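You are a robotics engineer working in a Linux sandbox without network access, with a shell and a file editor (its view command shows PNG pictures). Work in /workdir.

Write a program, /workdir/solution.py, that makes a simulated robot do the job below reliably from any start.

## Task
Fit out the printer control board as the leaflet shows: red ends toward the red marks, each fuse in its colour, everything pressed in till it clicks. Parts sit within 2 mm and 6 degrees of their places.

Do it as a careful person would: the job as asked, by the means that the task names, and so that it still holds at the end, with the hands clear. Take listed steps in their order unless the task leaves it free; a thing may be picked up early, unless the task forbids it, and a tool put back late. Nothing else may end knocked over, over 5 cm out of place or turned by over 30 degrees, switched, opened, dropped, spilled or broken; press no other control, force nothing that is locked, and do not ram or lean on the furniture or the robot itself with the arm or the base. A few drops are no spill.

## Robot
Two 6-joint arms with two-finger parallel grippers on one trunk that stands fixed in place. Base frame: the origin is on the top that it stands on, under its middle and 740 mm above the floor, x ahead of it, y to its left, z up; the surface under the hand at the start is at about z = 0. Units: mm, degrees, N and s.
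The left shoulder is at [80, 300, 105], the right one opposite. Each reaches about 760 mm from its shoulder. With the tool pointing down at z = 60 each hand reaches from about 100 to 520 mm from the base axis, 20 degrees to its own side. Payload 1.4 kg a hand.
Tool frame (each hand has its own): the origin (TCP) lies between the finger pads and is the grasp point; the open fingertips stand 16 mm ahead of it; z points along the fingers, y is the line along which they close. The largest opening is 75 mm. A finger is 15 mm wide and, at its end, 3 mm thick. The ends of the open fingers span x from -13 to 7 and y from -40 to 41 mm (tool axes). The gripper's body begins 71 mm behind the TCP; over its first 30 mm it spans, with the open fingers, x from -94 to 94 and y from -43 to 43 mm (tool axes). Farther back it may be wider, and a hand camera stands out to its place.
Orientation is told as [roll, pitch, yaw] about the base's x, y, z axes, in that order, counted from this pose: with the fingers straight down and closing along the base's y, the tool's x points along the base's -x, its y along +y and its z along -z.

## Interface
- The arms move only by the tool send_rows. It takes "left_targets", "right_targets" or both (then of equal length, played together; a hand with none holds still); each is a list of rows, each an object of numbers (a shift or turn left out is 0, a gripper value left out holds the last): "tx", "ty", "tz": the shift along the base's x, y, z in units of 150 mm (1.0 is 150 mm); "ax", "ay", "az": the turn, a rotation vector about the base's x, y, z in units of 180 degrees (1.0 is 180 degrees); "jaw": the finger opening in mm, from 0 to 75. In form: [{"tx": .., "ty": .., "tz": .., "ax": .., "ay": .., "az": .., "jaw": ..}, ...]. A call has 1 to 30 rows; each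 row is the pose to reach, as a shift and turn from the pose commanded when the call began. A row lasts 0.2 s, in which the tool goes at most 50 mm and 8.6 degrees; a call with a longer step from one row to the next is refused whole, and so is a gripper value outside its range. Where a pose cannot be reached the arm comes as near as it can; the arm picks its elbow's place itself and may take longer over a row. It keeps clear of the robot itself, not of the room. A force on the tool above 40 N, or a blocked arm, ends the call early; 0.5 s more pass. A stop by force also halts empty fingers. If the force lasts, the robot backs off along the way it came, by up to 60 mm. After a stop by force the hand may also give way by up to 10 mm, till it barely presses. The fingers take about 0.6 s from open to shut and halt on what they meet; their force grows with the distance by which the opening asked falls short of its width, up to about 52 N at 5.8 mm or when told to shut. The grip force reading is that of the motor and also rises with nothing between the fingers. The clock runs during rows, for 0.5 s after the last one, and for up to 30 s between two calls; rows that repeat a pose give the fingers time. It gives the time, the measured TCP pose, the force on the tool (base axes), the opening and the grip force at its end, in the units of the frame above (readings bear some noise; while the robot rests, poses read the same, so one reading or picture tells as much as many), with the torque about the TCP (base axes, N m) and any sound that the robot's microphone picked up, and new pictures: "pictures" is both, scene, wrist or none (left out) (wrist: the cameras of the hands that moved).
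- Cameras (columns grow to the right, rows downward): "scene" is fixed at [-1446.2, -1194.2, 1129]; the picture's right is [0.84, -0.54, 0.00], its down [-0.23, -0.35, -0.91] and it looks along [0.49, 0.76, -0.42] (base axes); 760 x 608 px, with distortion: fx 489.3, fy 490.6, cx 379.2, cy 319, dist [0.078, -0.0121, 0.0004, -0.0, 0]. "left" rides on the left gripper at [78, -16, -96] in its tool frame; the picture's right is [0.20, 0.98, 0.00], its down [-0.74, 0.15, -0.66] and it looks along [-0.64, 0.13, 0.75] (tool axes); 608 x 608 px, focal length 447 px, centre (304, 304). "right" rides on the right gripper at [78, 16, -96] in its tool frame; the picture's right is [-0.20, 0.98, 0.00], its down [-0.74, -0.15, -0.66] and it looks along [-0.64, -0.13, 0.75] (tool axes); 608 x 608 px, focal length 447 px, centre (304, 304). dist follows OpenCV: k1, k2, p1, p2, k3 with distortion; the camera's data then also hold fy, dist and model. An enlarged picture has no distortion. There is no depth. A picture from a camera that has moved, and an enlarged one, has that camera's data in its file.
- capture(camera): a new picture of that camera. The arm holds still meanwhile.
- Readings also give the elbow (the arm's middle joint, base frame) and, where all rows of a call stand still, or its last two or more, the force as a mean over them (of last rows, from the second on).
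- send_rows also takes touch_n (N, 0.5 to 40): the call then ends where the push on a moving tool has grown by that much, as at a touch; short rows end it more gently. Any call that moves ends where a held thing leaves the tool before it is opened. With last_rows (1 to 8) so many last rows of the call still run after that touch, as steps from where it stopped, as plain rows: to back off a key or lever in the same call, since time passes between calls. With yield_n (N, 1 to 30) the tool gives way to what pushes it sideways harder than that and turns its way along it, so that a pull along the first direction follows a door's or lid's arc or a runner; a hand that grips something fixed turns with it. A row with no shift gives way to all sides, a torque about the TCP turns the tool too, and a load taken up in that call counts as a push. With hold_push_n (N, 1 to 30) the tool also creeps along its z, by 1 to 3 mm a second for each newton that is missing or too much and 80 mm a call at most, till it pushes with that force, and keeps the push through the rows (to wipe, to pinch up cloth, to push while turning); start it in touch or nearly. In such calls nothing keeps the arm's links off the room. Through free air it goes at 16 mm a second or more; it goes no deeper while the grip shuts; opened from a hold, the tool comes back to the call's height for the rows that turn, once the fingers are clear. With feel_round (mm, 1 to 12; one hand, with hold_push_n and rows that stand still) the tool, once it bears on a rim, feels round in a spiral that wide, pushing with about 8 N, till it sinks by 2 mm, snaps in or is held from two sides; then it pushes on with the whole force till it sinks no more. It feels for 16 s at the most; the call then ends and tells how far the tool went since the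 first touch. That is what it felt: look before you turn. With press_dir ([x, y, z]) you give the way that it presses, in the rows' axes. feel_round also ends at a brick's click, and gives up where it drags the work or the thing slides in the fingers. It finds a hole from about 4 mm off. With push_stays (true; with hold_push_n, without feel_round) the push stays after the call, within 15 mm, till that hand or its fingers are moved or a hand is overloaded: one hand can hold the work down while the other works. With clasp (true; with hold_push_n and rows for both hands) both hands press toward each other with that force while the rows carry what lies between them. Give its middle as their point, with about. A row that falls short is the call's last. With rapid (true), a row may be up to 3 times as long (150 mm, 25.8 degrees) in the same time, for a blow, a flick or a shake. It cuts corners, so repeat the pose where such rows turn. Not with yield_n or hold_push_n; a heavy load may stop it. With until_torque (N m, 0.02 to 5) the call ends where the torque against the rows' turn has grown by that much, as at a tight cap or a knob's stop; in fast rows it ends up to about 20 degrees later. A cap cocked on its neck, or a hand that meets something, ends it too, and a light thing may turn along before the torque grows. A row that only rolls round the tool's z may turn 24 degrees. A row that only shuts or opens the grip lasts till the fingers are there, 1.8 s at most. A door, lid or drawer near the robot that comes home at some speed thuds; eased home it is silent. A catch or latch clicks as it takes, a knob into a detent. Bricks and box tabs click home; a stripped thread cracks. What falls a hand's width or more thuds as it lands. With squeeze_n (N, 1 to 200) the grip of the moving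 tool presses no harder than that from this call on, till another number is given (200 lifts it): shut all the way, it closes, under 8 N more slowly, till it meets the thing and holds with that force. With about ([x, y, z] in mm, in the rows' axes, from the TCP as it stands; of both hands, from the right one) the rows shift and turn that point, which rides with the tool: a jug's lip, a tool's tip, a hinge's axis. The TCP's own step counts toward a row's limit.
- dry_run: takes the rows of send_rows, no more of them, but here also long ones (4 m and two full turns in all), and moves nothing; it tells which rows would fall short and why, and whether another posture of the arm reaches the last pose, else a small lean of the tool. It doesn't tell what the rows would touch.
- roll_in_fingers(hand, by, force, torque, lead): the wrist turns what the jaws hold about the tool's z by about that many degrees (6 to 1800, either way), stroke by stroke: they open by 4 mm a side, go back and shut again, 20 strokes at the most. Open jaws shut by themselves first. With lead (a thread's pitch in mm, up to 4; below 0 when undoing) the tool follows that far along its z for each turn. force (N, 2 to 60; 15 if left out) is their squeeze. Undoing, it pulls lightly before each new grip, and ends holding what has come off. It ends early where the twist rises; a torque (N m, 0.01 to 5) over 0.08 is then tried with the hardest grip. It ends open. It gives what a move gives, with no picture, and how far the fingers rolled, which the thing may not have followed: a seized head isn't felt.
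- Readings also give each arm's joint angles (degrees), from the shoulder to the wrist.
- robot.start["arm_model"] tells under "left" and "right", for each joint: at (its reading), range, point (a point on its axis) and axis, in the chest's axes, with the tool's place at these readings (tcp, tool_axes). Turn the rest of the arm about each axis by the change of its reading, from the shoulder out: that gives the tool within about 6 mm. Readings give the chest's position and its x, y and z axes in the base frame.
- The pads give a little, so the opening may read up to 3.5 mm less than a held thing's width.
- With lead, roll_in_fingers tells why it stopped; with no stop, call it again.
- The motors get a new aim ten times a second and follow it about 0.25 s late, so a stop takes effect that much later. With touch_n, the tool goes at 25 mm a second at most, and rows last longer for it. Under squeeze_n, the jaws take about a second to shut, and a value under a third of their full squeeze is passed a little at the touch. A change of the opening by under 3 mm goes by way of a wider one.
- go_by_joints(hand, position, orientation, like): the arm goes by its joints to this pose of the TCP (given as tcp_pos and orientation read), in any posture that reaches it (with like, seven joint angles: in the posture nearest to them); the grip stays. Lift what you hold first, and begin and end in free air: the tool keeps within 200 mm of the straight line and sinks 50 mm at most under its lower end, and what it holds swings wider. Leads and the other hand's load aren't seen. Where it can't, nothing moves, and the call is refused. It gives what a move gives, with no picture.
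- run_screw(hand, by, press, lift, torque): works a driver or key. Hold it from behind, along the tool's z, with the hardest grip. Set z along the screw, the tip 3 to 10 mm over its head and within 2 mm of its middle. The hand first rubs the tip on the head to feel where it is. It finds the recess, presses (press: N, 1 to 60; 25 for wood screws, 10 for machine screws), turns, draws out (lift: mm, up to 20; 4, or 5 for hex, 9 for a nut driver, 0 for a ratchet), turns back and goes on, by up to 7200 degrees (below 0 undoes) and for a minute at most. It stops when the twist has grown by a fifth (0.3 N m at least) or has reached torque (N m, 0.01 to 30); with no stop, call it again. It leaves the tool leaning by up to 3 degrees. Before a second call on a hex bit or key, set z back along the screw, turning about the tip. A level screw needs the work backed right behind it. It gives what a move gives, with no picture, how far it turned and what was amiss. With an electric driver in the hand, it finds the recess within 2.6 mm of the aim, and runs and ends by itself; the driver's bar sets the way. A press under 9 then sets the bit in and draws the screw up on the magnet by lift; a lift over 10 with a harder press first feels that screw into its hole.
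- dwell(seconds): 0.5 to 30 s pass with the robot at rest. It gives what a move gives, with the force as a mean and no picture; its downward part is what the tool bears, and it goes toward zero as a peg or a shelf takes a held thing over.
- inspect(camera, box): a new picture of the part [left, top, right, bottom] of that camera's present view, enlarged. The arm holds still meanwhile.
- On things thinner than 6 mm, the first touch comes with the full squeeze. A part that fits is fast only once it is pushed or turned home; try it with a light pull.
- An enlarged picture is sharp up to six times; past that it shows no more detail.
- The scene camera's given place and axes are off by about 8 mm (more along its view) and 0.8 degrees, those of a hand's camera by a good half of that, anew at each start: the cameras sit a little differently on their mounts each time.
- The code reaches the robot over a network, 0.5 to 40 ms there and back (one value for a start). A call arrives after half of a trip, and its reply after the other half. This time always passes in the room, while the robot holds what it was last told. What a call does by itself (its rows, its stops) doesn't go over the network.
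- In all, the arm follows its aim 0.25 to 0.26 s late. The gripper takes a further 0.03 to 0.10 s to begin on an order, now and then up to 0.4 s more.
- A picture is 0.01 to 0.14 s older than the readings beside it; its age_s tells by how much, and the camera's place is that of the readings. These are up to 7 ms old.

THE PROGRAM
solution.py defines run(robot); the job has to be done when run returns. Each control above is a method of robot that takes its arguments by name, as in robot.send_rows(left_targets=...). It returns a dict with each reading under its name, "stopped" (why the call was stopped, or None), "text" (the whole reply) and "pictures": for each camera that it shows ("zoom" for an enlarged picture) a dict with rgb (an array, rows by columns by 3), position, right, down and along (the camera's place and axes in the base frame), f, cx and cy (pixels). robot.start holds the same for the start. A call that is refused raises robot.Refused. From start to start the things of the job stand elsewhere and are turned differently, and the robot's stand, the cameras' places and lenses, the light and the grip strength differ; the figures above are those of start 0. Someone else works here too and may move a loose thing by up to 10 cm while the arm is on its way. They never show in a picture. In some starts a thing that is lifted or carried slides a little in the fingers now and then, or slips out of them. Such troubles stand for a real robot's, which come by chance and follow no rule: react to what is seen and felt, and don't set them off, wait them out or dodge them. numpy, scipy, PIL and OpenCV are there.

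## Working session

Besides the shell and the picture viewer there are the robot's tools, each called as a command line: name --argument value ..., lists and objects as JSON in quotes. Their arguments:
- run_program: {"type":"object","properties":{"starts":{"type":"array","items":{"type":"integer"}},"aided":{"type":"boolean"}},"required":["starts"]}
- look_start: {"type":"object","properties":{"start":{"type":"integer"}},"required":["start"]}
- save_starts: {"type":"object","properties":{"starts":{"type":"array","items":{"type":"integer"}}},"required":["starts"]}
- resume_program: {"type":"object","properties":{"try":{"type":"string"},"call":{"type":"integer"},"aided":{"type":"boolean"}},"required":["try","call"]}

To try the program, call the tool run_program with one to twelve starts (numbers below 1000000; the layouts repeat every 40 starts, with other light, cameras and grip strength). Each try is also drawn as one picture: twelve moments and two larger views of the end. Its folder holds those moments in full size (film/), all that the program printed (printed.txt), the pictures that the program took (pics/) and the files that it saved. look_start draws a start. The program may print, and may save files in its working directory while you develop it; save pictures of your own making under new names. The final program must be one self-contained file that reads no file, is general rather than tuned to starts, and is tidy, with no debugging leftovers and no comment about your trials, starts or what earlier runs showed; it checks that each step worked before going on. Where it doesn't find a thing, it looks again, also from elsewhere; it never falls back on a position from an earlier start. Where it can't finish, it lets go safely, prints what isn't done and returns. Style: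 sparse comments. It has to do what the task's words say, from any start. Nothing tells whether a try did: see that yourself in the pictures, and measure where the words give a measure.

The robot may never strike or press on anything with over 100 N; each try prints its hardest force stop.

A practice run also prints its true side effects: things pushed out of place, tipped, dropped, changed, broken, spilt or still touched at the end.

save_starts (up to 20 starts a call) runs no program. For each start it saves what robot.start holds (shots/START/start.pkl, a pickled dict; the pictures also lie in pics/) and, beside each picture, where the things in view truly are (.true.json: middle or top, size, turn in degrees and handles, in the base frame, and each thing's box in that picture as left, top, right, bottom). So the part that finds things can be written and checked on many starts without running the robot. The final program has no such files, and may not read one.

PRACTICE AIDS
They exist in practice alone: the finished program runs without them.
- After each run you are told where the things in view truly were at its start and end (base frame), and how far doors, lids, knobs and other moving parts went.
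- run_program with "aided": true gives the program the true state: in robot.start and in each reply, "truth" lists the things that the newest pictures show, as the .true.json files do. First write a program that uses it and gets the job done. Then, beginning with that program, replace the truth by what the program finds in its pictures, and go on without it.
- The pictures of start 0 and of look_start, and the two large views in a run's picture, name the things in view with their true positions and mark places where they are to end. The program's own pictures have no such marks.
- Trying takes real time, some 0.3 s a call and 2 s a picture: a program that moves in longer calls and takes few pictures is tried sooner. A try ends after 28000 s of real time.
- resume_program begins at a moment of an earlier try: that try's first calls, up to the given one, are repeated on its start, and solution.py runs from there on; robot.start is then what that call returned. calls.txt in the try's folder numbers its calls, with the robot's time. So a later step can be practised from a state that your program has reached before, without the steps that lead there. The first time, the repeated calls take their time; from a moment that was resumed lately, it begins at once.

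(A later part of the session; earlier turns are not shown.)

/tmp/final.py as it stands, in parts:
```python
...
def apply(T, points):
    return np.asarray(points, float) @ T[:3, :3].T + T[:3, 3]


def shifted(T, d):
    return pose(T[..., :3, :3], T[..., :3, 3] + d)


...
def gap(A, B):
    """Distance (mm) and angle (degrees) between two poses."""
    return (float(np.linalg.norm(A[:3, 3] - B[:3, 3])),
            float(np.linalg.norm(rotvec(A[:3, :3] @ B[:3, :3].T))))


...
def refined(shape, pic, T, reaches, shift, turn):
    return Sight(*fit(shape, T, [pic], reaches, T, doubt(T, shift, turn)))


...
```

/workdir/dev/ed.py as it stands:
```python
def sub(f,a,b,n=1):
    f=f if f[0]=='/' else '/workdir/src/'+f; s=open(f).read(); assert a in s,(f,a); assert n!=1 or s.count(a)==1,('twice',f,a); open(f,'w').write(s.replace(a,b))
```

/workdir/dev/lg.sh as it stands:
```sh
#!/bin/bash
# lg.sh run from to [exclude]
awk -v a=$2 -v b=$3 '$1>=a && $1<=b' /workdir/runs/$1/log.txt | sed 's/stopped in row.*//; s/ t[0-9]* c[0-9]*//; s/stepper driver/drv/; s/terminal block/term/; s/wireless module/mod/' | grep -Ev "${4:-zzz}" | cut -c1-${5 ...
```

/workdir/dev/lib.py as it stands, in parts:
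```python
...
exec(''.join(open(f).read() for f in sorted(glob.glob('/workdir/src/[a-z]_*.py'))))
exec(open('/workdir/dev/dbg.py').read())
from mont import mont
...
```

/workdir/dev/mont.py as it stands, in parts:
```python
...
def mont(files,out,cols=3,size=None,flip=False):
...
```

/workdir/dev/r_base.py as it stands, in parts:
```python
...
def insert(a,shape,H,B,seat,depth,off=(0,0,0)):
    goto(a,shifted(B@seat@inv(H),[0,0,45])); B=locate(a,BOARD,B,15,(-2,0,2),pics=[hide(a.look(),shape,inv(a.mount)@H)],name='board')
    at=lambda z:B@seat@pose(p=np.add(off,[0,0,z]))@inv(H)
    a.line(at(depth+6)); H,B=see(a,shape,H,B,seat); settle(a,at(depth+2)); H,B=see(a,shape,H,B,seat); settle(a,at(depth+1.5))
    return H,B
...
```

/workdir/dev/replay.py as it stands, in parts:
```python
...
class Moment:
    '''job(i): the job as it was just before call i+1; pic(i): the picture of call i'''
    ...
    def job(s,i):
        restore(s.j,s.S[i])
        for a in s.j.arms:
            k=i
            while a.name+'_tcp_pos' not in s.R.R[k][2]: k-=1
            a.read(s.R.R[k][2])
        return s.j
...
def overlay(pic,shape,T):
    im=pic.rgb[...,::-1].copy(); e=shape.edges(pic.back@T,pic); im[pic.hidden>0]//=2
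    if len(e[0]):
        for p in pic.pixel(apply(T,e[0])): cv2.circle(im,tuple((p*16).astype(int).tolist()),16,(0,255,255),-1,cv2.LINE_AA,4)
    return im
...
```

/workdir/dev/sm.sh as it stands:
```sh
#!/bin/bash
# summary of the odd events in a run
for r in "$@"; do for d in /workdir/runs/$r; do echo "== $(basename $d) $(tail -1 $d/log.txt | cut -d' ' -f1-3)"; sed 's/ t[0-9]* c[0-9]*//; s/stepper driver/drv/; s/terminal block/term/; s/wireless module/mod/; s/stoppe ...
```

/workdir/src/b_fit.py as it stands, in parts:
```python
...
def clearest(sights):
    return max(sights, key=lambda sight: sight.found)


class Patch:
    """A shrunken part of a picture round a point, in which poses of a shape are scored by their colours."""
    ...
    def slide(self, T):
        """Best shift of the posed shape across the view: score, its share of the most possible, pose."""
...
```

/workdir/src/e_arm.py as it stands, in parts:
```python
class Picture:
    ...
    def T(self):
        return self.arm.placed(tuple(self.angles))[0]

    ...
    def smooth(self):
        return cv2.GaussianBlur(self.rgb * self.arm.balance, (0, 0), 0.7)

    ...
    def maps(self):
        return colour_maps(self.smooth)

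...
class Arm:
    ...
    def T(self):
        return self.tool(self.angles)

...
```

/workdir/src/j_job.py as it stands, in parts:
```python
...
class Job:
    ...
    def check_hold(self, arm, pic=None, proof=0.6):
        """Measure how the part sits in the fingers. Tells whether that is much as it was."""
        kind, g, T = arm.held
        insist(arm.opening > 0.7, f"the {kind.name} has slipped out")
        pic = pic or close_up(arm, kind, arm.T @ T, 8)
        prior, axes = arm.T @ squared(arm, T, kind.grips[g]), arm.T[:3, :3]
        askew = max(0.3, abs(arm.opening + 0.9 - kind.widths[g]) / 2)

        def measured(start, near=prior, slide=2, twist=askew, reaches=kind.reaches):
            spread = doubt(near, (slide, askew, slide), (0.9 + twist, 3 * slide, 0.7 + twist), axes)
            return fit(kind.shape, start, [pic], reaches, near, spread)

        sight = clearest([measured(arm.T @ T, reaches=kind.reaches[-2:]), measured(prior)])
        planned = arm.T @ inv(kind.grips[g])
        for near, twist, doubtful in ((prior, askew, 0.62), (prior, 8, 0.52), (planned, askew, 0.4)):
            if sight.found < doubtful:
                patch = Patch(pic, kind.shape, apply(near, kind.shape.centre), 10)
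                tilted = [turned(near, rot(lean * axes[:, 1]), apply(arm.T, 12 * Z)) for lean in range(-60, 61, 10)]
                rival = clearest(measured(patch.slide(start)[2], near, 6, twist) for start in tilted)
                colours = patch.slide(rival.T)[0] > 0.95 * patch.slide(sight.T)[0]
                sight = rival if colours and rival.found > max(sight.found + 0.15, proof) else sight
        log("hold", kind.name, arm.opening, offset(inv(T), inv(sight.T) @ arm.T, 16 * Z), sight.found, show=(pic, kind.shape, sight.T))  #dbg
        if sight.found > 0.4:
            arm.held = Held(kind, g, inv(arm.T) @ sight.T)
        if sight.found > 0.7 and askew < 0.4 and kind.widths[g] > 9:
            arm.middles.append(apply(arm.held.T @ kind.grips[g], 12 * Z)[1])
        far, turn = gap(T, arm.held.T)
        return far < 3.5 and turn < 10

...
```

run_program --starts '[349,350,352,355,357,360,362,366,369,373,374,375]'

```text
start 349: the program ran to its end; ended at 651 s after 465 calls; force stops 0; side effects: none; picture: runs/049_start349/film.png
truly, at the start (base frame, mm): control board middle [278.0, 24.0, 25.0], turned -168.0 degrees; stepper driver middle [502.0, 288.0, 11.0], turned 1.0 degrees; stepper driver middle [365.0, 161.0, 11.0], turned 133.0 degrees; blue fuse middle [398.0, -421.0, 2.0], turned -166.0 degrees; wireless module middle [194.0, -412.0, 7.0], turned 174.0 degrees; fan bridge middle [420.0, -309.0, 25.0], turned 137.0 degrees; driver tray middle [348.0, 355.0, 7.0], turned -90.0 degrees; fuse tray middle [345.0, -217.0, 7.0], turned -91.0 degrees; control board leaflet middle [593.0, 49.0, 133.0], turned -92.0 degrees; label feeder middle [319.0, -660.0, 38.0], turned -90.0 degrees; shipping label middle [286.0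, -660.0, 75.0], turned -90.0 degrees; cable clip packet middle [148.0, -625.0, 13.0], turned -86.0 degrees
truly, at the end (base frame, mm): control board middle [278.0, 24.0, 25.0], turned -168.0 degrees; stepper driver middle [282.0, 3.0, 53.0], turned -168.0 degrees; stepper driver middle [347.0, 16.0, 53.0], turned -168.0 degrees; stepper driver middle [315.0, 9.0, 53.0], turned -168.0 degrees; stepper driver middle [218.0, -11.0, 53.0], turned -168.0 degrees; stepper driver middle [250.0, -4.0, 53.0], turned -168.0 degrees; red fuse middle [349.0, 66.0, 51.0], turned -168.0 degrees; blue fuse middle [317.0, 59.0, 51.0], turned -168.0 degrees; terminal block middle [279.0, 55.0, 52.0], turned -168.0 degrees; terminal block middle [241.0, 47.0, 52.0], turned 11.0 degrees; wireless module middle [200.0, 34.0, 48.0], turned -168.0 degrees; fan bridge middle [282.0, 3.0, 62.0], turned -168.0 degrees; driver tray middle [348.0, 355.0, 7.0], turned -90.0 degrees; shipping label middle [286.0, -660.0, 75.0], turned -90.0 degrees; cable clip packet middle [148.0, -625.0, 13.0], turned -86.0 degrees; fuse tray middle [345.0, -217.0, 7.0], turned -91.0 degrees
truly, parts that move: white carton left top flap turns from 90 (shut) to 0 (open) degrees: 0 at the start, 0 to 0 on the way, 0 at the end; white carton left wall turns from 90 (shut) to 0 (open) degrees: 2 at the start, 2 to 2 on the way, 2 at the end; white carton left bottom flap turns from 90 (shut) to 0 (open) degrees: 0 at the start, 0 to 0 on the way, 0 at the end
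All parts are fitted.

start 350: the program ran to its end; ended at 738 s after 518 calls; force stops 0; side effects: none; picture: runs/049_start350/film.png
truly, at the start (base frame, mm): control board middle [250.0, 125.0, 25.0], turned -21.0 degrees; stepper driver middle [340.0, 308.0, 17.0], turned -124.0 degrees; stepper driver middle [470.0, 182.0, 11.0], turned -161.0 degrees; stepper driver middle [360.0, 365.0, 17.0], turned -35.0 degrees; terminal block middle [207.0, -14.0, 12.0], turned -130.0 degrees; wireless module middle [263.0, -393.0, 7.0], turned -27.0 degrees; fan bridge middle [460.0, -226.0, 25.0], turned -145.0 degrees; driver tray middle [348.0, 405.0, 7.0], turned -90.0 degrees; fuse tray middle [348.0, -185.0, 7.0], turned -90.0 degrees; control board leaflet middle [625.0, 136.0, 133.0], turned -89.0 degrees; label feeder middle [319.0, -610.0, 38.0], turned -90.0 degrees; shipping label middle [286.0, -610.0, 75.0], turned -90.0 degrees; cable clip packet middle [148.0, -575.0, 13.0], turned -86.0 degrees
truly, at the end (base frame, mm): control board middle [250.0, 125.0, 25.0], turned -21.0 degrees; stepper driver middle [289.0, 134.0, 53.0], turned -21.0 degrees; stepper driver middle [320.0, 122.0, 53.0], turned -21.0 degrees; blue fuse middle [198.0, 117.0, 51.0], turned -21.0 degrees; terminal block middle [232.0, 100.0, 52.0], turned -21.0 degrees; terminal block middle [269.0, 86.0, 52.0], turned 160.0 degrees; wireless module middle [310.0, 75.0, 49.0], turned -20.0 degrees; fan bridge middle [258.0, 146.0, 62.0], turned -21.0 degrees; shipping label middle [286.0, -610.0, 75.0], turned -90.0 degrees; driver tray middle [348.0, 405.0, 7.0], turned -90.0 degrees; cable clip packet middle [148.0, -575.0, 13.0], turned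 -86.0 degrees; label feeder middle [319.0, -610.0, 38.0], turned -90.0 degrees; printed pulley middle [48.0, -580.0, 13.0], turned -90.0 degrees; fuse tray middle [348.0, -185.0, 7.0], turned -90.0 degrees; printed house middle [148.0, -670.0, 20.0], turned -96.0 degrees; printed cube middle [48.0, -670.0, 18.0], turned -82.0 degrees
truly, parts that move: white carton left top flap turns from 90 (shut) to 0 (open) degrees: 0 at the start, 0 to 0 on the way, 0 at the end; white carton left bottom flap turns from 90 (shut) to 0 (open) degrees: 0 at the start, 0 to 0 on the way, 0 at the end; white carton left wall turns from 90 (shut) to 0 (open) degrees: 2 at the start, 2 to 2 on the way, 2 at the end
All parts are fitted.

start 352: the program ran to its end; ended at 687 s after 509 calls; force stops 0; side effects: none; picture: runs/049_start352/film.png
truly, at the start (base frame, mm): control board middle [253.0, 199.0, 25.0], turned 13.0 degrees; stepper driver middle [442.0, 258.0, 11.0], turned 2.0 degrees; red fuse middle [406.0, 168.0, 2.0], turned -138.0 degrees; blue fuse middle [343.0, -316.0, 2.0], turned -41.0 degrees; terminal block middle [308.0, -103.0, 18.0], turned -137.0 degrees; wireless module middle [288.0, -351.0, 7.0], turned 22.0 degrees; fan bridge middle [429.0, -99.0, 25.0], turned 105.0 degrees; control board leaflet middle [593.0, 254.0, 133.0], turned -96.0 degrees; driver tray middle [348.0, 455.0, 7.0], turned -90.0 degrees; fuse tray middle [326.0, -70.0, 7.0], turned -94.0 degrees; label feeder middle [319.0, -560.0, 38.0], turned -90.0 degrees; shipping label middle [286.0, -560.0, 75.0], turned -90.0 degrees; cable clip packet middle [148.0, -525.0, 13.0], turned -86.0 degrees; printed house middle [148.0, -620.0, 20.0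], turned -96.0 degrees; printed pulley middle [48.0, -530.0, 13.0], turned -90.0 degrees
truly, at the end (base frame, mm): control board middle [253.0, 199.0, 25.0], turned 13.0 degrees; stepper driver middle [312.0, 236.0, 53.0], turned 14.0 degrees; blue fuse middle [214.0, 163.0, 51.0], turned -167.0 degrees; terminal block middle [252.0, 168.0, 52.0], turned -167.0 degrees; terminal block middle [290.0, 177.0, 52.0], turned 13.0 degrees; wireless module middle [331.0, 191.0, 47.0], turned 13.0 degrees; fan bridge middle [248.0, 220.0, 62.0], turned -167.0 degrees; shipping label middle [286.0, -560.0, 75.0], turned -90.0 degrees; cable clip packet middle [148.0, -525.0, 13.0], turned -86.0 degrees; label feeder middle [319.0, -560.0, 38.0], turned -90.0 degrees; driver tray middle [348.0, 455.0, 7.0], turned -90.0 degrees; printed pulley middle [48.0, -530.0, 13.0], turned -90.0 degrees; printed house middle [148.0, -620.0, 20.0], turned -96.0 degrees; printed cube middle [48.0, -620.0, 18.0], turned -82.0 degrees; white carton left top flap middle [224.0, -765.0, 9.0], turned to 0.0 degrees (shut 90.0, open 0.0); white carton left wall middle [133.0, -765.0, 9.0], turned to 2.0 degrees (shut 90.0, open 0.0)
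truly, parts that move: white carton left top flap turns from 90 (shut) to 0 (open) degrees: 0 at the start, 0 to 0 on the way, 0 at the end; white carton left wall turns from 90 (shut) to 0 (open) degrees: 2 at the start, 2 to 2 on the way, 2 at the end; white carton front top flap turns from 90 (shut) to 0 (open) degrees: 0 at the start, 0 to 0 on the way, 0 at the end; white carton left bottom flap turns from 90 (shut) to 0 (open) degrees: 0 at the start, 0 to 0 on the way, 0 at the end; white carton front bottom flap turns from 90 (shut) to 0 (open) degrees: 0 at the start, 0 to 0 on the way, 0 at the end
All parts are fitted.

start 355: the program ran to its end; ended at 699 s after 498 calls; force stops 0; side effects: none; picture: runs/049_start355/film.png
truly, at the start (base frame, mm): control board middle [342.0, 134.0, 25.0], turned -179.0 degrees; stepper driver middle [490.0, 228.0, 11.0], turned 65.0 degrees; stepper driver middle [346.0, 322.0, 17.0], turned 108.0 degrees; stepper driver middle [437.0, 330.0, 17.0], turned -23.0 degrees; terminal block middle [443.0, 26.0, 12.0], turned 113.0 degrees; wireless module middle [359.0, -356.0, 7.0], turned -34.0 degrees; fan bridge middle [247.0, -333.0, 22.0], turned 126.0 degrees; driver tray middle [363.0, 420.0, 7.0], turned -95.0 degrees; fuse tray middle [372.0, -163.0, 7.0], turned -97.0 degrees; control board leaflet middle [627.0, 89.0, 133.0], turned -89.0 degrees; label feeder middle [319.0, -610.0, 38.0], turned -90.0 degrees; shipping label middle [286.0, -610.0, 75.0], turned -90.0 degrees; cable clip packet middle [148.0, -575.0, 13.0], turned -86.0 degrees
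truly, at the end (base frame, mm): control board middle [342.0, 135.0, 25.0], turned -178.0 degrees; stepper driver middle [276.0, 111.0, 53.0], turned -179.0 degrees; stepper driver middle [342.0, 113.0, 53.0], turned -179.0 degrees; stepper driver middle [309.0, 112.0, 53.0], turned -178.0 degrees; red fuse middle [419.0, 163.0, 51.0], turned 1.0 degrees; blue fuse middle [387.0, 163.0, 51.0], turned -179.0 degrees; terminal block middle [310.0, 164.0, 52.0], turned -178.0 degrees; terminal block middle [349.0, 165.0, 52.0], turned -179.0 degrees; wireless module middle [267.0, 158.0, 48.0], turned -178.0 degrees; fan bridge middle [342.0, 113.0, 62.0], turned -179.0 degrees; shipping label middle [286.0, -610.0, 75.0], turned -90.0 degrees; driver tray middle [363.0, 420.0, 7.0], turned -95.0 degrees; cable clip packet middle [148.0, -575.0, 13.0], turned -86.0 degrees; label feeder middle [319.0, -610.0, 38.0], turned -90.0 degrees; printed pulley middle [48.0, -580.0, 13.0], turned -90.0 degrees; printed house middle [148.0, -670.0, 20.0], turned -96.0 degrees
truly, parts that move: white carton left top flap turns from 90 (shut) to 0 (open) degrees: 0 at the start, 0 to 0 on the way, 0 at the end; white carton front top flap turns from 90 (shut) to 0 (open) degrees: 0 at the start, 0 to 0 on the way, 0 at the end; white carton left wall turns from 90 (shut) to 0 (open) degrees: 2 at the start, 2 to 2 on the way, 2 at the end; white carton left bottom flap turns from 90 (shut) to 0 (open) degrees: 0 at the start, 0 to 0 on the way, 0 at the end
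All parts are fitted.

start 357: the program ran to its end; ended at 730 s after 512 calls; force stops 0; side effects: none; picture: runs/049_start357/film.png
truly, at the start (base frame, mm): control board middle [367.0, 63.0, 25.0], turned 168.0 degrees; stepper driver middle [408.0, 291.0, 17.0], turned -13.0 degrees; terminal block middle [193.0, -83.0, 12.0], turned 120.0 degrees; terminal block middle [260.0, -314.0, 18.0], turned -33.0 degrees; fan bridge middle [453.0, -301.0, 25.0], turned -49.0 degrees; driver tray middle [348.0, 355.0, 7.0], turned -90.0 degrees; fuse tray middle [348.0, -235.0, 7.0], turned -90.0 degrees; control board leaflet middle [619.0, 38.0, 133.0], turned -89.0 degrees; label feeder middle [319.0, -660.0, 38.0], turned -90.0 degrees; shipping label middle [286.0, -660.0, 75.0], turned -90.0 degrees; cable clip packet middle [148.0, -625.0, 13.0], turned -86.0 degrees
truly, at the end (base frame, mm): control board middle [367.0, 63.0, 25.0], turned 169.0 degrees; stepper driver middle [395.0, 34.0, 53.0], turned 169.0 degrees; stepper driver middle [330.0, 47.0, 53.0], turned 169.0 degrees; stepper driver middle [298.0, 54.0, 53.0], turned 169.0 degrees; stepper driver middle [363.0, 41.0, 53.0], turned 168.0 degrees; stepper driver middle [427.0, 28.0, 53.0], turned 169.0 degrees; red fuse middle [449.0, 74.0, 51.0], turned -11.0 degrees; blue fuse middle [417.0, 80.0, 51.0], turned -11.0 degrees; terminal block middle [381.0, 90.0, 52.0], turned 169.0 degrees; terminal block middle [342.0, 98.0, 52.0], turned 169.0 degrees; wireless module middle [300.0, 103.0, 49.0], turned 169.0 degrees; fan bridge middle [363.0, 41.0, 62.0], turned -12.0 degrees; driver tray middle [348.0, 355.0, 7.0], turned -90.0 degrees; shipping label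 middle [286.0, -660.0, 75.0], turned -90.0 degrees; cable clip packet middle [148.0, -625.0, 13.0], turned -86.0 degrees; fuse tray middle [348.0, -235.0, 7.0], turned -90.0 degrees
truly, parts that move: white carton left wall turns from 90 (shut) to 0 (open) degrees: 2 at the start, 2 to 2 on the way, 2 at the end; white carton left top flap turns from 90 (shut) to 0 (open) degrees: 0 at the start, 0 to 0 on the way, 0 at the end
All parts are fitted.

start 360: the program ran to its end; ended at 614 s after 442 calls; force stops 0; side effects: none; picture: runs/049_start360/film.png
truly, at the start (base frame, mm): control board middle [347.0, 66.0, 25.0], turned -2.0 degrees; stepper driver middle [407.0, 178.0, 11.0], turned -31.0 degrees; stepper driver middle [461.0, 245.0, 17.0], turned 98.0 degrees; stepper driver middle [401.0, 357.0, 17.0], turned 124.0 degrees; terminal block middle [272.0, -81.0, 12.0], turned 158.0 degrees; fan bridge middle [418.0, -288.0, 25.0], turned -127.0 degrees; driver tray middle [368.0, 338.0, 7.0], turned -91.0 degrees; fuse tray middle [346.0, -257.0, 7.0], turned -85.0 degrees; control board leaflet middle [616.0, 105.0, 133.0], turned -95.0 degrees; label feeder middle [319.0, -660.0, 38.0], turned -90.0 degrees; shipping label middle [286.0, -660.0, 75.0], turned -90.0 degrees; cable clip packet middle [148.0, -625.0, 13.0], turned -86.0 degrees
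truly, at the end (base frame, mm): control board middle [348.0, 66.0, 25.0], turned -2.0 degrees; stepper driver middle [348.0, 88.0, 53.0], turned -2.0 degrees; stepper driver middle [381.0, 87.0, 53.0], turned -2.0 degrees; stepper driver middle [414.0, 86.0, 53.0], turned -2.0 degrees; terminal block middle [339.0, 36.0, 52.0], turned 178.0 degrees; terminal block middle [378.0, 35.0, 52.0], turned -2.0 degrees; wireless module middle [421.0, 38.0, 48.0], turned -2.0 degrees; fan bridge middle [348.0, 88.0, 62.0], turned 179.0 degrees; driver tray middle [368.0, 338.0, 7.0], turned -91.0 degrees; fuse tray middle [346.0, -257.0, 7.0], turned -85.0 degrees; shipping label middle [286.0, -660.0, 75.0], turned -90.0 degrees; cable clip packet middle [148.0, -625.0, 13.0], turned -86.0 degrees; label feeder middle [319.0, -660.0, 38.0], turned -90.0 degrees; printed pulley middle [48.0, -630.0, 13.0], turned -90.0 degrees; printed house middle [148.0, -720.0, 20.0], turned -96.0 degrees; printed cube middle [48.0, -720.0, 18.0], turned -82.0 degrees
truly, parts that move: white carton left wall turns from 90 (shut) to 0 (open) degrees: 2 at the start, 2 to 2 on the way, 2 at the end; white carton left top flap turns from 90 (shut) to 0 (open) degrees: 0 at the start, 0 to 0 on the way, 0 at the end
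All parts are fitted.

start 362: the program ran to its end; ended at 763 s after 541 calls; force stops 0; side effects: none; picture: runs/049_start362/film.png
truly, at the start (base frame, mm): control board middle [344.0, 47.0, 25.0], turned 5.0 degrees; stepper driver middle [198.0, 149.0, 11.0], turned 143.0 degrees; stepper driver middle [508.0, 344.0, 11.0], turned 94.0 degrees; stepper driver middle [505.0, 261.0, 11.0], turned -174.0 degrees; stepper driver middle [356.0, 453.0, 17.0], turned 180.0 degrees; stepper driver middle [330.0, -49.0, 11.0], turned -66.0 degrees; red fuse middle [375.0, -134.0, 8.0], turned -176.0 degrees; blue fuse middle [210.0, -50.0, 2.0], turned 96.0 degrees; terminal block middle [200.0, -267.0, 18.0], turned 26.0 degrees; terminal block middle [231.0, -210.0, 18.0], turned 177.0 degrees; wireless module middle [126.0, -158.0, 7.0], turned 21.0 degrees; fan bridge middle [265.0, -442.0, 25.0], turned 65.0 degrees; fuse tray middle [295.0, -268.0, 7.0], turned -88.0 degrees; driver tray middle [253.0, 344.0, 7.0], turned -99.0 degrees; control board leaflet middle [572.0, -15.0, 133.0], turned -91.0 degrees; label feeder middle [269.0, -710.0, 38.0], turned -90.0 degrees
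truly, at the end (base frame, mm): control board middle [344.0, 47.0, 25.0], turned 5.0 degrees; stepper driver middle [342.0, 69.0, 53.0], turned 5.0 degrees; stepper driver middle [375.0, 71.0, 53.0], turned 5.0 degrees; stepper driver middle [408.0, 74.0, 53.0], turned 5.0 degrees; red fuse middle [268.0, 12.0, 51.0], turned -175.0 degrees; blue fuse middle [300.0, 16.0, 51.0], turned -175.0 degrees; terminal block middle [377.0, 19.0, 52.0], turned 5.0 degrees; terminal block middle [338.0, 16.0, 52.0], turned -175.0 degrees; wireless module middle [420.0, 27.0, 48.0], turned 5.0 degrees; fan bridge middle [342.0, 69.0, 62.0], turned -175.0 degrees; driver tray middle [253.0, 344.0, 7.0], turned -99.0 degrees; fuse tray middle [295.0, -268.0, 7.0], turned -88.0 degrees; shipping label middle [236.0, -710.0, 75.0], turned -90.0 degrees; label feeder middle [269.0, -710.0, 38.0], turned -90.0 degrees; cable clip packet middle [98.0, -675.0, 13.0], turned -86.0 degrees; cloth tray middle [338.0, 725.0, 13.0], turned -90.0 degrees
All parts are fitted.

start 366: the program ran to its end; ended at 733 s after 529 calls; force stops 0; side effects: none; picture: runs/049_start366/film.png
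truly, at the start (base frame, mm): control board middle [239.0, 141.0, 25.0], turned -174.0 degrees; stepper driver middle [554.0, 564.0, 11.0], turned 36.0 degrees; blue fuse middle [359.0, -266.0, 8.0], turned -150.0 degrees; terminal block middle [261.0, -11.0, 18.0], turned 0.0 degrees; terminal block middle [111.0, -123.0, 12.0], turned -121.0 degrees; wireless module middle [378.0, -346.0, 7.0], turned -140.0 degrees; fan bridge middle [447.0, 144.0, 22.0], turned 87.0 degrees; driver tray middle [348.0, 455.0, 7.0], turned -90.0 degrees; fuse tray middle [348.0, -135.0, 7.0], turned -90.0 degrees; control board leaflet middle [629.0, 179.0, 133.0], turned -92.0 degrees; label feeder middle [319.0, -560.0, 38.0], turned -90.0 degrees; shipping label middle [286.0, -560.0, 75.0], turned -90.0 degrees; cable clip packet middle [148.0, -525.0, 13.0], turned -86.0 degrees; printed house middle [148.0, -620.0, 20.0], turned -96.0 degrees; printed pulley middle [48.0, -530.0, 13.0], turned -90.0 degrees
truly, at the end (base frame, mm): control board middle [241.0, 138.0, 25.0], turned -175.0 degrees; stepper driver middle [210.0, 114.0, 53.0], turned -175.0 degrees; stepper driver middle [177.0, 111.0, 53.0], turned -175.0 degrees; red fuse middle [316.0, 172.0, 51.0], turned -175.0 degrees; blue fuse middle [284.0, 168.0, 51.0], turned -175.0 degrees; terminal block middle [246.0, 169.0, 52.0], turned 5.0 degrees; terminal block middle [207.0, 166.0, 52.0], turned 5.0 degrees; wireless module middle [165.0, 158.0, 48.0], turned -175.0 degrees; fan bridge middle [243.0, 116.0, 62.0], turned 5.0 degrees; shipping label middle [286.0, -560.0, 75.0], turned -90.0 degrees; cable clip packet middle [148.0, -525.0, 13.0], turned -86.0 degrees; driver tray middle [348.0,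 455.0, 7.0], turned -90.0 degrees; label feeder middle [319.0, -560.0, 38.0], turned -90.0 degrees; printed pulley middle [48.0, -530.0, 13.0], turned -90.0 degrees; printed house middle [148.0, -620.0, 20.0], turned -96.0 degrees; printed cube middle [48.0, -620.0, 18.0], turned -82.0 degrees
truly, parts that move: white carton left top flap turns from 90 (shut) to 0 (open) degrees: 0 at the start, 0 to 0 on the way, 0 at the end; white carton left wall turns from 90 (shut) to 0 (open) degrees: 2 at the start, 2 to 2 on the way, 2 at the end
All parts are fitted.

start 369: the program ran to its end; ended at 784 s after 538 calls; force stops 0; side effects: none; picture: runs/049_start369/film.png
truly, at the start (base frame, mm): control board middle [303.0, -39.0, 25.0], turned 70.0 degrees; stepper driver middle [372.0, 170.0, 17.0], turned 29.0 degrees; stepper driver middle [459.0, 208.0, 18.0], turned 87.0 degrees; wireless module middle [89.0, -453.0, 7.0], turned 121.0 degrees; fan bridge middle [434.0, -430.0, 25.0], turned 121.0 degrees; driver tray middle [362.0, 270.0, 7.0], turned -90.0 degrees; fuse tray middle [366.0, -350.0, 7.0], turned -88.0 degrees; control board leaflet middle [621.0, -22.0, 133.0], turned -90.0 degrees; cloth tray middle [388.0, 675.0, 13.0], turned -90.0 degrees
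truly, at the end (base frame, mm): control board middle [303.0, -39.0, 25.0], turned 70.0 degrees; stepper driver middle [294.0, 0.0, 53.0], turned 70.0 degrees; stepper driver middle [305.0, 31.0, 53.0], turned 70.0 degrees; stepper driver middle [271.0, -62.0, 53.0], turned 70.0 degrees; stepper driver middle [260.0, -93.0, 53.0], turned 70.0 degrees; red fuse middle [303.0, -121.0, 51.0], turned 70.0 degrees; blue fuse middle [314.0, -91.0, 51.0], turned -110.0 degrees; terminal block middle [342.0, -20.0, 52.0], turned -110.0 degrees; wireless module middle [353.0, 22.0, 49.0], turned 71.0 degrees; fan bridge middle [283.0, -31.0, 62.0], turned -110.0 degrees; fuse tray middle [366.0, -350.0, 7.0], turned -88.0 degrees; driver tray middle [362.0, 270.0, 7.0], turned -90.0 degrees; green wiping cloth middle [106.0, 682.0, 23.0], its own corners [[67.0, 787.0, 2.0], [71.0, 699.0, 1.0], [171.0, 603.0, 1.0], [78.0, 728.0, 24.0]], 18% lying open; cable clip packet middle [148.0, -725.0, 13.0], turned -86.0 degrees; cloth tray middle [388.0, 675.0, 13.0], turned -90.0 degrees; shipping label middle [286.0, -760.0, 75.0], turned -90.0 degrees
All parts are fitted.

start 373: the program ran to its end; ended at 733 s after 540 calls; force stops 0; side effects: none; picture: runs/049_start373/film.png
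truly, at the start (base frame, mm): control board middle [238.0, -6.0, 25.0], turned -33.0 degrees; stepper driver middle [548.0, 354.0, 11.0], turned 145.0 degrees; stepper driver middle [372.0, 318.0, 17.0], turned -173.0 degrees; stepper driver middle [340.0, 392.0, 17.0], turned 2.0 degrees; terminal block middle [396.0, -82.0, 12.0], turned -34.0 degrees; terminal block middle [257.0, -289.0, 18.0], turned 100.0 degrees; wireless module middle [504.0, -227.0, 7.0], turned 114.0 degrees; fan bridge middle [367.0, -375.0, 25.0], turned -91.0 degrees; driver tray middle [356.0, 286.0, 7.0], turned -95.0 degrees; fuse tray middle [348.0, -285.0, 7.0], turned -90.0 degrees; control board leaflet middle [611.0, 57.0, 133.0], turned -91.0 degrees; label feeder middle [319.0, -710.0, 38.0], turned -90.0 degrees; shipping label middle [286.0, -710.0, 75.0], turned -90.0 degrees; cloth tray middle [388.0, 725.0, 13.0], turned -90.0 degrees
truly, at the end (base frame, mm): control board middle [239.0, -6.0, 25.0], turned -33.0 degrees; stepper driver middle [306.0, -23.0, 53.0], turned -33.0 degrees; stepper driver middle [278.0, -5.0, 53.0], turned -33.0 degrees; red fuse middle [158.0, 14.0, 51.0], turned 147.0 degrees; terminal block middle [215.0, -26.0, 52.0], turned 147.0 degrees; terminal block middle [248.0, -48.0, 52.0], turned 147.0 degrees; wireless module middle [286.0, -68.0, 48.0], turned -33.0 degrees; fan bridge middle [251.0, 13.0, 62.0], turned -33.0 degrees; driver tray middle [356.0, 286.0, 7.0], turned -95.0 degrees; fuse tray middle [348.0, -285.0, 7.0], turned -90.0 degrees; shipping label middle [286.0, -710.0, 75.0], turned -90.0 degrees; cable clip packet middle [148.0, -675.0, 13.0], turned -86.0 degrees; label feeder middle [319.0, -710.0, 38.0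], turned -90.0 degrees; printed pulley middle [48.0, -680.0, 13.0], turned -90.0 degrees; green wiping cloth middle [106.0, 732.0, 23.0], its own corners [[67.0, 837.0, 2.0], [71.0, 749.0, 1.0], [171.0, 653.0, 1.0], [78.0, 778.0, 24.0]], 18% lying open; printed house middle [148.0, -770.0, 20.0], turned -96.0 degrees
truly, parts that move: white carton left wall turns from 90 (shut) to 0 (open) degrees: 2 at the start, 2 to 2 on the way, 2 at the end; white carton left bottom flap turns from 90 (shut) to 0 (open) degrees: 0 at the start, 0 to 0 on the way, 0 at the end
All parts are fitted.

start 374: the program ran to its end; ended at 842 s after 606 calls; force stops 0; side effects: none; picture: runs/049_start374/film.png
truly, at the start (base frame, mm): control board middle [282.0, 35.0, 25.0], turned 4.0 degrees; stepper driver middle [151.0, 147.0, 11.0], turned 144.0 degrees; stepper driver middle [566.0, 245.0, 11.0], turned 111.0 degrees; stepper driver middle [398.0, 149.0, 11.0], turned -107.0 degrees; stepper driver middle [418.0, 197.0, 7.0], turned 103.0 degrees; red fuse middle [436.0, -2.0, 2.0], turned 77.0 degrees; blue fuse middle [207.0, -130.0, 2.0], turned 24.0 degrees; terminal block middle [368.0, -60.0, 12.0], turned 172.0 degrees; terminal block middle [258.0, -211.0, 18.0], turned -155.0 degrees; wireless module middle [281.0, -415.0, 13.0], turned -1.0 degrees; fan bridge middle [446.0, -301.0, 25.0], turned -20.0 degrees; fuse tray middle [298.0, -285.0, 7.0], turned -90.0 degrees; driver tray middle [292.0, 302.0, 7.0], turned -89.0 degrees; control board leaflet middle [572.0, -9.0, 133.0], turned -88.0 degrees; label feeder middle [269.0, -710.0, 38.0], turned -90.0 degrees
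truly, at the end (base frame, mm): control board middle [282.0, 35.0, 25.0], turned 4.0 degrees; stepper driver middle [215.0, 53.0, 53.0], turned 4.0 degrees; stepper driver middle [314.0, 59.0, 53.0], turned 3.0 degrees; stepper driver middle [347.0, 61.0, 53.0], turned 4.0 degrees; red fuse middle [206.0, 3.0, 51.0], turned -177.0 degrees; blue fuse middle [238.0, 5.0, 51.0], turned -176.0 degrees; terminal block middle [276.0, 5.0, 52.0], turned -177.0 degrees; terminal block middle [315.0, 7.0, 52.0], turned -176.0 degrees; wireless module middle [358.0, 14.0, 48.0], turned 4.0 degrees; fan bridge middle [281.0, 57.0, 62.0], turned 4.0 degrees; driver tray middle [292.0, 302.0, 7.0], turned -89.0 degrees; fuse tray middle [297.0, -284.0, 7.0], turned -91.0 degrees; shipping label middle [236.0, -710.0, 75.0], turned -90.0 degrees; label feeder middle [269.0, -710.0, 38.0], turned -90.0 degrees; cloth tray middle [338.0, 725.0, 13.0], turned -90.0 degrees
All parts are fitted.

start 375: the program ran to its end; ended at 862 s after 612 calls; force stops 0; side effects: none; picture: runs/049_start375/film.png
truly, at the start (base frame, mm): control board middle [318.0, 160.0, 25.0], turned -90.0 degrees; red fuse middle [409.0, 182.0, 2.0], turned 117.0 degrees; terminal block middle [214.0, -46.0, 7.0], turned 137.0 degrees; terminal block middle [343.0, -146.0, 18.0], turned -1.0 degrees; wireless module middle [350.0, -218.0, 13.0], turned -38.0 degrees; fan bridge middle [448.0, 25.0, 25.0], turned 69.0 degrees; driver tray middle [347.0, 449.0, 7.0], turned -93.0 degrees; fuse tray middle [348.0, -135.0, 7.0], turned -90.0 degrees; control board leaflet middle [619.0, 198.0, 133.0], turned -90.0 degrees; label feeder middle [319.0, -560.0, 38.0],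 turned -90.0 degrees; shipping label middle [286.0, -560.0, 75.0], turned -90.0 degrees; cable clip packet middle [148.0, -525.0, 13.0], turned -86.0 degrees; printed house middle [148.0, -620.0, 20.0], turned -96.0 degrees; printed pulley middle [48.0, -530.0, 13.0], turned -90.0 degrees
truly, at the end (base frame, mm): control board middle [318.0, 162.0, 25.0], turned -90.0 degrees; stepper driver middle [340.0, 128.0, 53.0], turned -90.0 degrees; stepper driver middle [340.0, 95.0, 53.0], turned -90.0 degrees; stepper driver middle [340.0, 194.0, 53.0], turned -91.0 degrees; blue fuse middle [292.0, 208.0, 51.0], turned 89.0 degrees; terminal block middle [288.0, 131.0, 52.0], turned -91.0 degrees; terminal block middle [288.0, 170.0, 52.0], turned -91.0 degrees; wireless module middle [292.0, 88.0, 48.0], turned -90.0 degrees; fan bridge middle [340.0, 161.0, 62.0], turned -90.0 degrees; shipping label middle [286.0, -560.0, 75.0], turned -90.0 degrees; cable clip packet middle [148.0, -525.0, 13.0], turned -86.0 degrees; driver tray middle [347.0, 449.0, 7.0], turned -93.0 degrees; label feeder middle [319.0, -560.0, 38.0], turned -90.0 degrees; printed pulley middle [48.0, -530.0, 13.0], turned -90.0 degrees; printed house middle [148.0, -620.0, 20.0], turned -96.0 degrees; printed cube middle [48.0, -620.0, 18.0], turned -82.0 degrees
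truly, parts that move: white carton left top flap turns from 90 (shut) to 0 (open) degrees: 0 at the start, 0 to 0 on the way, 0 at the end; white carton left wall turns from 90 (shut) to 0 (open) degrees: 2 at the start, 2 to 2 on the way, 2 at the end
All parts are fitted.
```

```bash
cd /workdir; N=10 W=105 dev/sm.sh '049_*'; for d in runs/049_* ; do echo -n "$(basename $d) snaps $(grep -c 'heard: snap' $d/log.txt) pops $(grep -c 'heard:.*pop' $d/log.txt) thud $(grep -c 'thud' $d/log.txt) pushes $(grep -c ' pushed ' $d/log.txt); "; done; echo; sed -n 1,3p runs/049_start349/calls.txt; cat runs/049_start349/printed.txt; cat dev/ends.py
```

```text
== 049_start349 464 t647 c106
== 049_start350 517 t734 c103
410 SETBACK the mod is no longer as it was 
== 049_start352 508 t685 c118
312 way 2 23.02
312 SETBACK there is no clear way for the arm 
== 049_start355 497 t694 c100
382 SETBACK the term is no longer as it was 
== 049_start357 511 t726 c121
327 SETBACK there was no way on with the part in the hand 
332 SETBACK the red fuse is no longer as it was 
== 049_start360 441 t610 c97
== 049_start362 540 t758 c118
370 DRAG red fuse [ 387.4 -138.8 8.5] right [ 0. 0. -1.] 0.00 [ -4.2 -23.6 0. ]
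378 dragged [ -3.3 -19.1 0.9] 0.10 [-0.6 0.2 1. ]
== 049_start366 528 t730 c110
259 DRAG blue fuse [ 356. -272.1 8.5] right [ 0. 0. -1.] 0.00 [ 4.2 23.6 0. ]
269 dragged [ 1.9 20.8 3.5] 0.00 [-3.2 -0.9 2.2]
329 SETBACK the red fuse is no longer as it was 
== 049_start369 537 t780 c138
120 SETBACK the drv is no longer as it was 
== 049_start373 539 t727 c115
317 DRAG red fuse [ 221.6 -236.5 2.2] right [ 0. 0. -1.] 0.00 [-25. 43.3 0. ]
327 dragged [-25.2 42.3 1.7] 0.00 [ 2.5 -2.7 4. ]
365 SETBACK the other hand didn't get the red fuse 
== 049_start374 605 t838 c152
376 DRAG blue fuse [ 213.4 -135.4 2.5] right [ 0. 0. -1.] 0.00 [ 4.2 23.6 0. ]
388 dragged [ 2.8 24.6 3. ] 0.00 [-1.8 -2.9 4. ]
== 049_start375 611 t857 c131
521 SETBACK the term doesn't go in 
049_start349 snaps 11 pops 0 thud 0 pushes 11; 049_start350 snaps 11 pops 0 thud 0 pushes 15; 049_start352 snaps 11 pops 0 thud 0 pushes 11; 049_start355 snaps 11 pops 0 thud 0 pushes 14; 049_start357 snaps 11 pops 0 thud 0 pushes 13; 049_start360 snaps 11 pops 0 thud 0 pushes 11; 049_start362 snaps 11 pops 0 thud 0 pushes 12; 049_start366 snaps 11 pops 0 thud 0 pushes 13; 049_start369 snaps 11 pops 0 thud 0 pushes 11; 049_start373 snaps 11 pops 0 thud 0 pushes 13; 049_start374 snaps 11 pops 0 thud 0 pushes 13; 049_start375 snaps 11 pops 0 thud 0 pushes 18; 
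1 2.3 s send_rows
2 4.2 s send_rows
3 7.0 s send_rows
All parts are fitted.
import sys,glob,cv2,numpy as np
ims=[]
for d in sorted(glob.glob('/workdir/runs/'+sys.argv[1])):
    F=sorted(glob.glob(d+'/pics/*.png'),key=lambda f:int(f.split('/')[-1].split('_')[0]))
    im=cv2.resize(cv2.imread(F[-1])[:420],(480,332)); cv2.putText(im,d[-8:],(5,20),0,0.6,(0,255,255),2); ims.append(im)
while len(ims)%4: ims.append(0*ims[0])
cv2.imwrite('/tmp/m.png',np.vstack([np.hstack(ims[i:i+4]) for i in range(0,len(ims),4)]))
```

```bash
cd /workdir; dev/lg.sh 049_start375 440 545 'tray |follow|candid|recog' 110 | head -52; echo; dev/lg.sh 049_start357 312 350 'tray |candid|board' 120 | head -16
```

```text
440 hold term 18.90 [-0.4 -0.1 0.6 0. 0.2 -0.2] 0.86
442 put 1.73 
445 PICK term [203.5 89.5 8.4] right 181 20.30 0.82 [ 0. 0. -1.]
451 down [-0.7 -1.1 -0.9] None
453 grasp term 19.20 20.30 [ 1.4 0.2 0.9 -0. 0.1 -0.1]
456 hold term 19.20 [-0.4 0.2 0.5 -0.3 1.1 0.3] 0.95
456 STEP pass right 6.31 41
456 meeting 1 0 [338.3 -85.3 97.7]
459 hold term 19.20 [ 0. -0. -0.1 0. -0.5 0.2] 0.97
467 grasp term 12.00 13.10 [-0.3 -0.4 0.8 0.1 -0.1 -0.1]
471 hold term 12.00 [-0.4 -0. 0.1 -0.1 0.9 -0.1] 0.41
471 STEP seat left 0.56 [ 31. -30. 40.1]
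473 hold term 11.90 [-0.2 -0. 0.1 0. -0.3 0.1] 0.40
474 board [-0.5 0.8 -0.1 -0.5 -0.6 0.1] 0.92
477 hold term 11.90 [-0.2 0. -0.2 0.1 -1.4 0.1] 0.48
477 board [-0.3 -0.6 0.2 0.1 -0. 0. ] 0.93
479 aim [ 0.2 0.1 0.1 0.1 -0.1 0.1]
480 pushed  [-0.5 0.9 8.6] [-3.2 2.6 -0.3]
483 hold term 11.90 [ 0. 0. 0.3 0. 1. -0.1] 0.39
483 board [ 1. -0.2 0. 0. 0.1 -0.2] 0.93
484 aim [ 0.3 -0.3 1.3 0.2 -0.1 -0.3]
485 pushed  [0.5 0.6 7.8] [-1.2 -0.2 1.4]
488 hold term 11.50 [ 0.1 0. 0.3 0.1 1.6 -0.2] 0.41
488 board [ 0.3 -0.3 0.1 0. 0.1 -0.1] 0.93
492 aim [ 0.4 -1.4 0.5 0.2 0.2 -0. ]
493 pushed  [-1.3 1. 7.7] [-0.7 0.6 1.3]
494 felt  [-2. 0.5 6.7] [ 1. -2.1 11.9]
497 hold term 11.50 [-0. -0. -0.4 -0. -1.9 0.1] 0.49
497 board [-0.6 0.3 -0.4 -0.1 -0.1 0.2] 0.95
501 aim [ 0.2 -0.2 0.2 -0.1 0. 0.1]
502 pushed  [-0.8 0.2 8.5] [-3.4 2.5 0.7]
503 felt  [-1.4 -0.6 7.3] [ 0. -1.1 8.6]
506 hold term 11.50 [ 0.1 0. 0.1 -0. 0.5 -0.1] 0.37
506 board [-0.4 0.4 0.2 0.1 -0. 0.1] 0.94
510 aim [-0. 0.2 -0.1 -0. 0.3 0.1]
511 pushed  [0.5 0.1 7.7] [-2.7 1.6 0.6]
512 felt  [0.4 0.6 6.5] [-2.5 0.2 10.9]
515 hold term 11.50 [ 0.2 0. 0.1 -0. 0.3 -0.1] 0.39
515 board [-0.2 -0.1 0.1 0. 0. -0. ] 0.91
518 aim [-0.3 -0.2 0.2 0.1 0.1 0.2]
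519 pushed  [-0.8 -0.2 7.6] [-2.8 2.7 -0.4]
520 felt  [-1.2 -0.7 6.7] [ 0.2 -0.9 11.8]
521 SETBACK the term doesn't go in (None None)
527 board [-1.3 0.9 -1.2 -0.5 0.3 0.4] 0.92
528 hold term 11.50 [-4.1 -0.1 0.4 -0.4 0.7 0. ] 0.93
528 STEP seat left 3.87 [ 31. -30. 40.1]
531 hold term 11.50 [-0.2 0. 0.3 -0.1 0.2 0.3] 0.76
532 board [ 1.7 -0.2 0.1 -0.5 -0.5 -0.5] 0.94
535 hold term 11.50 [-0.2 0. 0.2 0.3 -0.2 -0. ] 0.78
535 board [-0.2 -0.6 -0.4 0.1 -0. 0. ] 0.91
539 aim [ 0.2 -0.4 -0.1 0.2 -0.2 -0.1]
540 ! (heard: snap) 

315 follow red fuse [ 0. 0. -0.5 0.1 -0. -0. ] 0.95 0.83 0.95
315 down [ 1.3 -1. 3.6] None
316 grasp red fuse 18.30 19.10 [ 1.5 -1.3 3.8 0.5 0.1 -0. ]
317 drawn out 5.78 -1.39 [ True True True] [-0.9 0.5 1.8]
320 hold red fuse 18.30 [ 0.5 0. 0.5 -0.1 -1.5 0. ] 0.90
322 hold red fuse 18.30 [-0.1 0. 0.1 0. -0.6 0. ] 0.94
324 put 0.10 
327 SETBACK there was no way on with the part in the hand (None None)
329 PICK red fuse [ 400.6 -141. 15.7] right 10 5.00 0.58 [ 0.4 0.4 -0.8]
331 follow red fuse [ 5.1 -3.1 -2.4 1.2 0.9 1.3] 0.35 0.59 0.35
332 follow red fuse [ 6.7 -7.1 -8.6 -2.8 0.3 0.2] 0.45 0.79 0.45
332 SETBACK the red fuse is no longer as it was (None None)
342 recognise [ 407.6 -141.3 16. ] (red fuse 0.84)
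342 identified [ 404.3 -142.9 8.3] (red fuse [-1. -0. 0.] -62.90 0.84)
346 recognise [ 267.8 -308.9 12. ] (term 0.86)
346 identified [ 262.9 -310.2 17.6] (term [-0. 0. 1.] 148.28 0.86)
```

```bash
cd /workdir; cat > /tmp/t.py <<'EOF'
import sys; sys.path.insert(0,'/workdir/dev')
from replay import *
import lib
os.chdir('/tmp')
M=Moment('049_start375'); ims=[]
for i in (471,473,477,483,497,515,528):
    pic=M.pic(i); j=M.j; arm=j.arms[0]; T0=arm.held.T
    pr=[]
    lib.log=lambda *a,**k: pr.append(a)
    j.check_hold(arm,pic,0.85 if 475<i<520 else 0.6); print(i,pr[-1][3].round(1),round(pr[-1][4],2))
    if i in (471,477,528): ims.append(overlay(pic,arm.held.kind.shape,arm.T@arm.held.T))
mont(ims,'/tmp/m.png',3,400)
EOF
OMP_NUM_THREADS=1 python /tmp/t.py; cp /tmp/m.png /tmp/m1.png
cat > /tmp/e.py <<'EOF'
import sys; sys.path.insert(0,'/workdir/dev')
from ed import sub
sub('j_job.py','''                rival = clearest(measured(patch.slide(start)[2], near, 6, twist) for start in tilted)
''','''                starts = [patch.slide(start)[2] for start in tilted] + [shifted(near, d * axes[:, 0]) for d in (-4, 4)]
                rival = clearest(measured(start, near, 6, twist) for start in starts)
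''')
EOF
python /tmp/e.py; OMP_NUM_THREADS=1 python /tmp/t.py
```

```text
471 [-0.4 -0.   0.1 -0.1  0.9 -0.1] 0.41
473 [-0.2 -0.   0.1  0.  -0.3  0.1] 0.4
477 [-0.2  0.  -0.2  0.1 -1.4  0.1] 0.48
483 [ 0.   0.   0.3  0.   1.  -0.1] 0.39
497 [-0.  -0.  -0.4 -0.  -1.9  0.1] 0.49
515 [ 0.2  0.   0.1 -0.   0.3 -0.1] 0.39
528 [-4.1 -0.1  0.4 -0.4  0.7  0. ] 0.93
471 [-0.4 -0.   0.1 -0.1  0.9 -0.1] 0.41
473 [-4.2 -0.1 -0.1 -0.5  0.7  0.6] 0.7
477 [-0.2  0.  -0.2  0.1 -1.4  0.1] 0.48
483 [ 0.   0.   0.3  0.   1.  -0.1] 0.39
497 [-0.  -0.  -0.4 -0.  -1.9  0.1] 0.49
515 [ 0.2  0.   0.1 -0.   0.3 -0.1] 0.39
528 [-4.1 -0.1  0.4 -0.4  0.7  0. ] 0.93
```

View /tmp/m1.png

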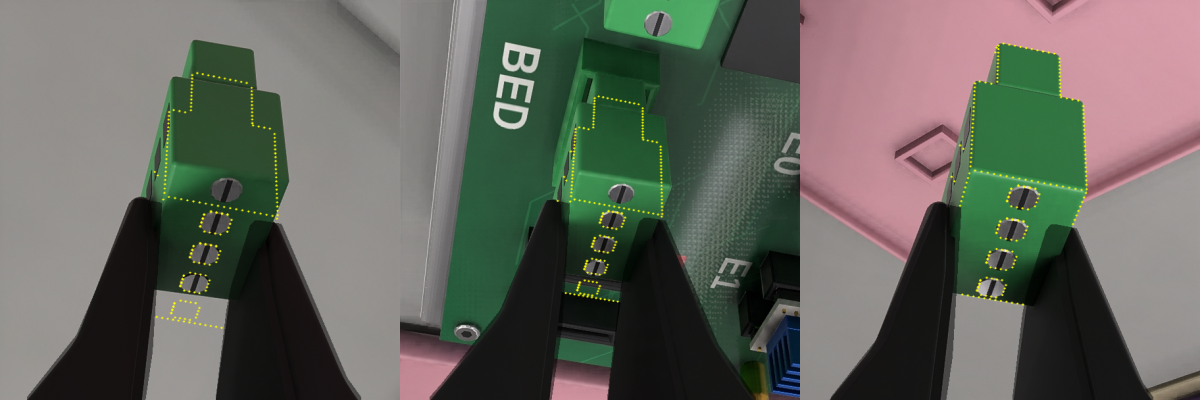

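```bash
cd /workdir; cat > /tmp/t2.py <<'EOF'
import sys; sys.path.insert(0,'/workdir/dev')
from replay import *
os.chdir('/tmp')
M=Moment('049_start375'); Tt=M.job(529).arms[0].held.T
for i in (471,473,477):
    pic=M.pic(i); j=M.j; arm=j.arms[0]; kind=arm.held.kind
    for name,T in (('old',arm.T@arm.held.T),('true',arm.T@Tt)):
        s=refined(kind.shape,pic,T,kind.reaches,1,1); P=Patch(pic,kind.shape,apply(T,kind.shape.centre),10)
        print(i,name,round(s.found,2),P.slide(s.T)[:2],gap(P.slide(s.T)[2],s.T))
    print(pic.smooth[200,330],pic.maps[:,200,330])
dev=None
EOF
OMP_NUM_THREADS=1 python /tmp/t2.py; dev/lg.sh 049_start375 456 470 'zzz' 120
```

```text
471 old 0.4 (np.float32(220.9912), np.float32(0.6143035)) (4.160388016846919, 1.7082935986591152)
471 true 0.88 (np.float32(201.27235), np.float32(0.56304973)) (0.0002738760526052468, 0.00011458711090619531)
[46.83 76.06 47.89] [  0   0   0 255   0   0   0   0   0]
473 old 0.4 (np.float32(299.17996), np.float32(0.7662672)) (9.070079631274968, 3.726240406135471)
473 true 0.69 (np.float32(295.204), np.float32(0.7698007)) (4.309819392337764, 1.8011894801207953)
[ 43.06 101.88  59.88] [  0   0   0 255   0   0   0   0   0]
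477 old 0.48 (np.float32(327.85184), np.float32(0.8152924)) (12.213305615852983, 5.0228551287219405)
477 true 0.76 (np.float32(327.83884), np.float32(0.81094235)) (11.223183650198106, 4.696513703960242)
[31.73 82.58 46.1 ] [  0   0   0 255   0   0   0   0   0]
456 hold term 19.20 [-0.4 0.2 0.5 -0.3 1.1 0.3] 0.95
456 STEP pass right 6.31 41
456 meeting 1 0 [338.3 -85.3 97.7]
459 hold term 19.20 [ 0. -0. -0.1 0. -0.5 0.2] 0.97
460 follow term [11.4 -1.8 5.6 2.2 1.2 -0. ] 0.50 0.68 0.44
462 follow term [ 0.5 -0. -1.6 0.1 -0.5 0.2] 0.44 0.40 0.41
467 grasp term 12.00 13.10 [-0.3 -0.4 0.8 0.1 -0.1 -0.1]
```

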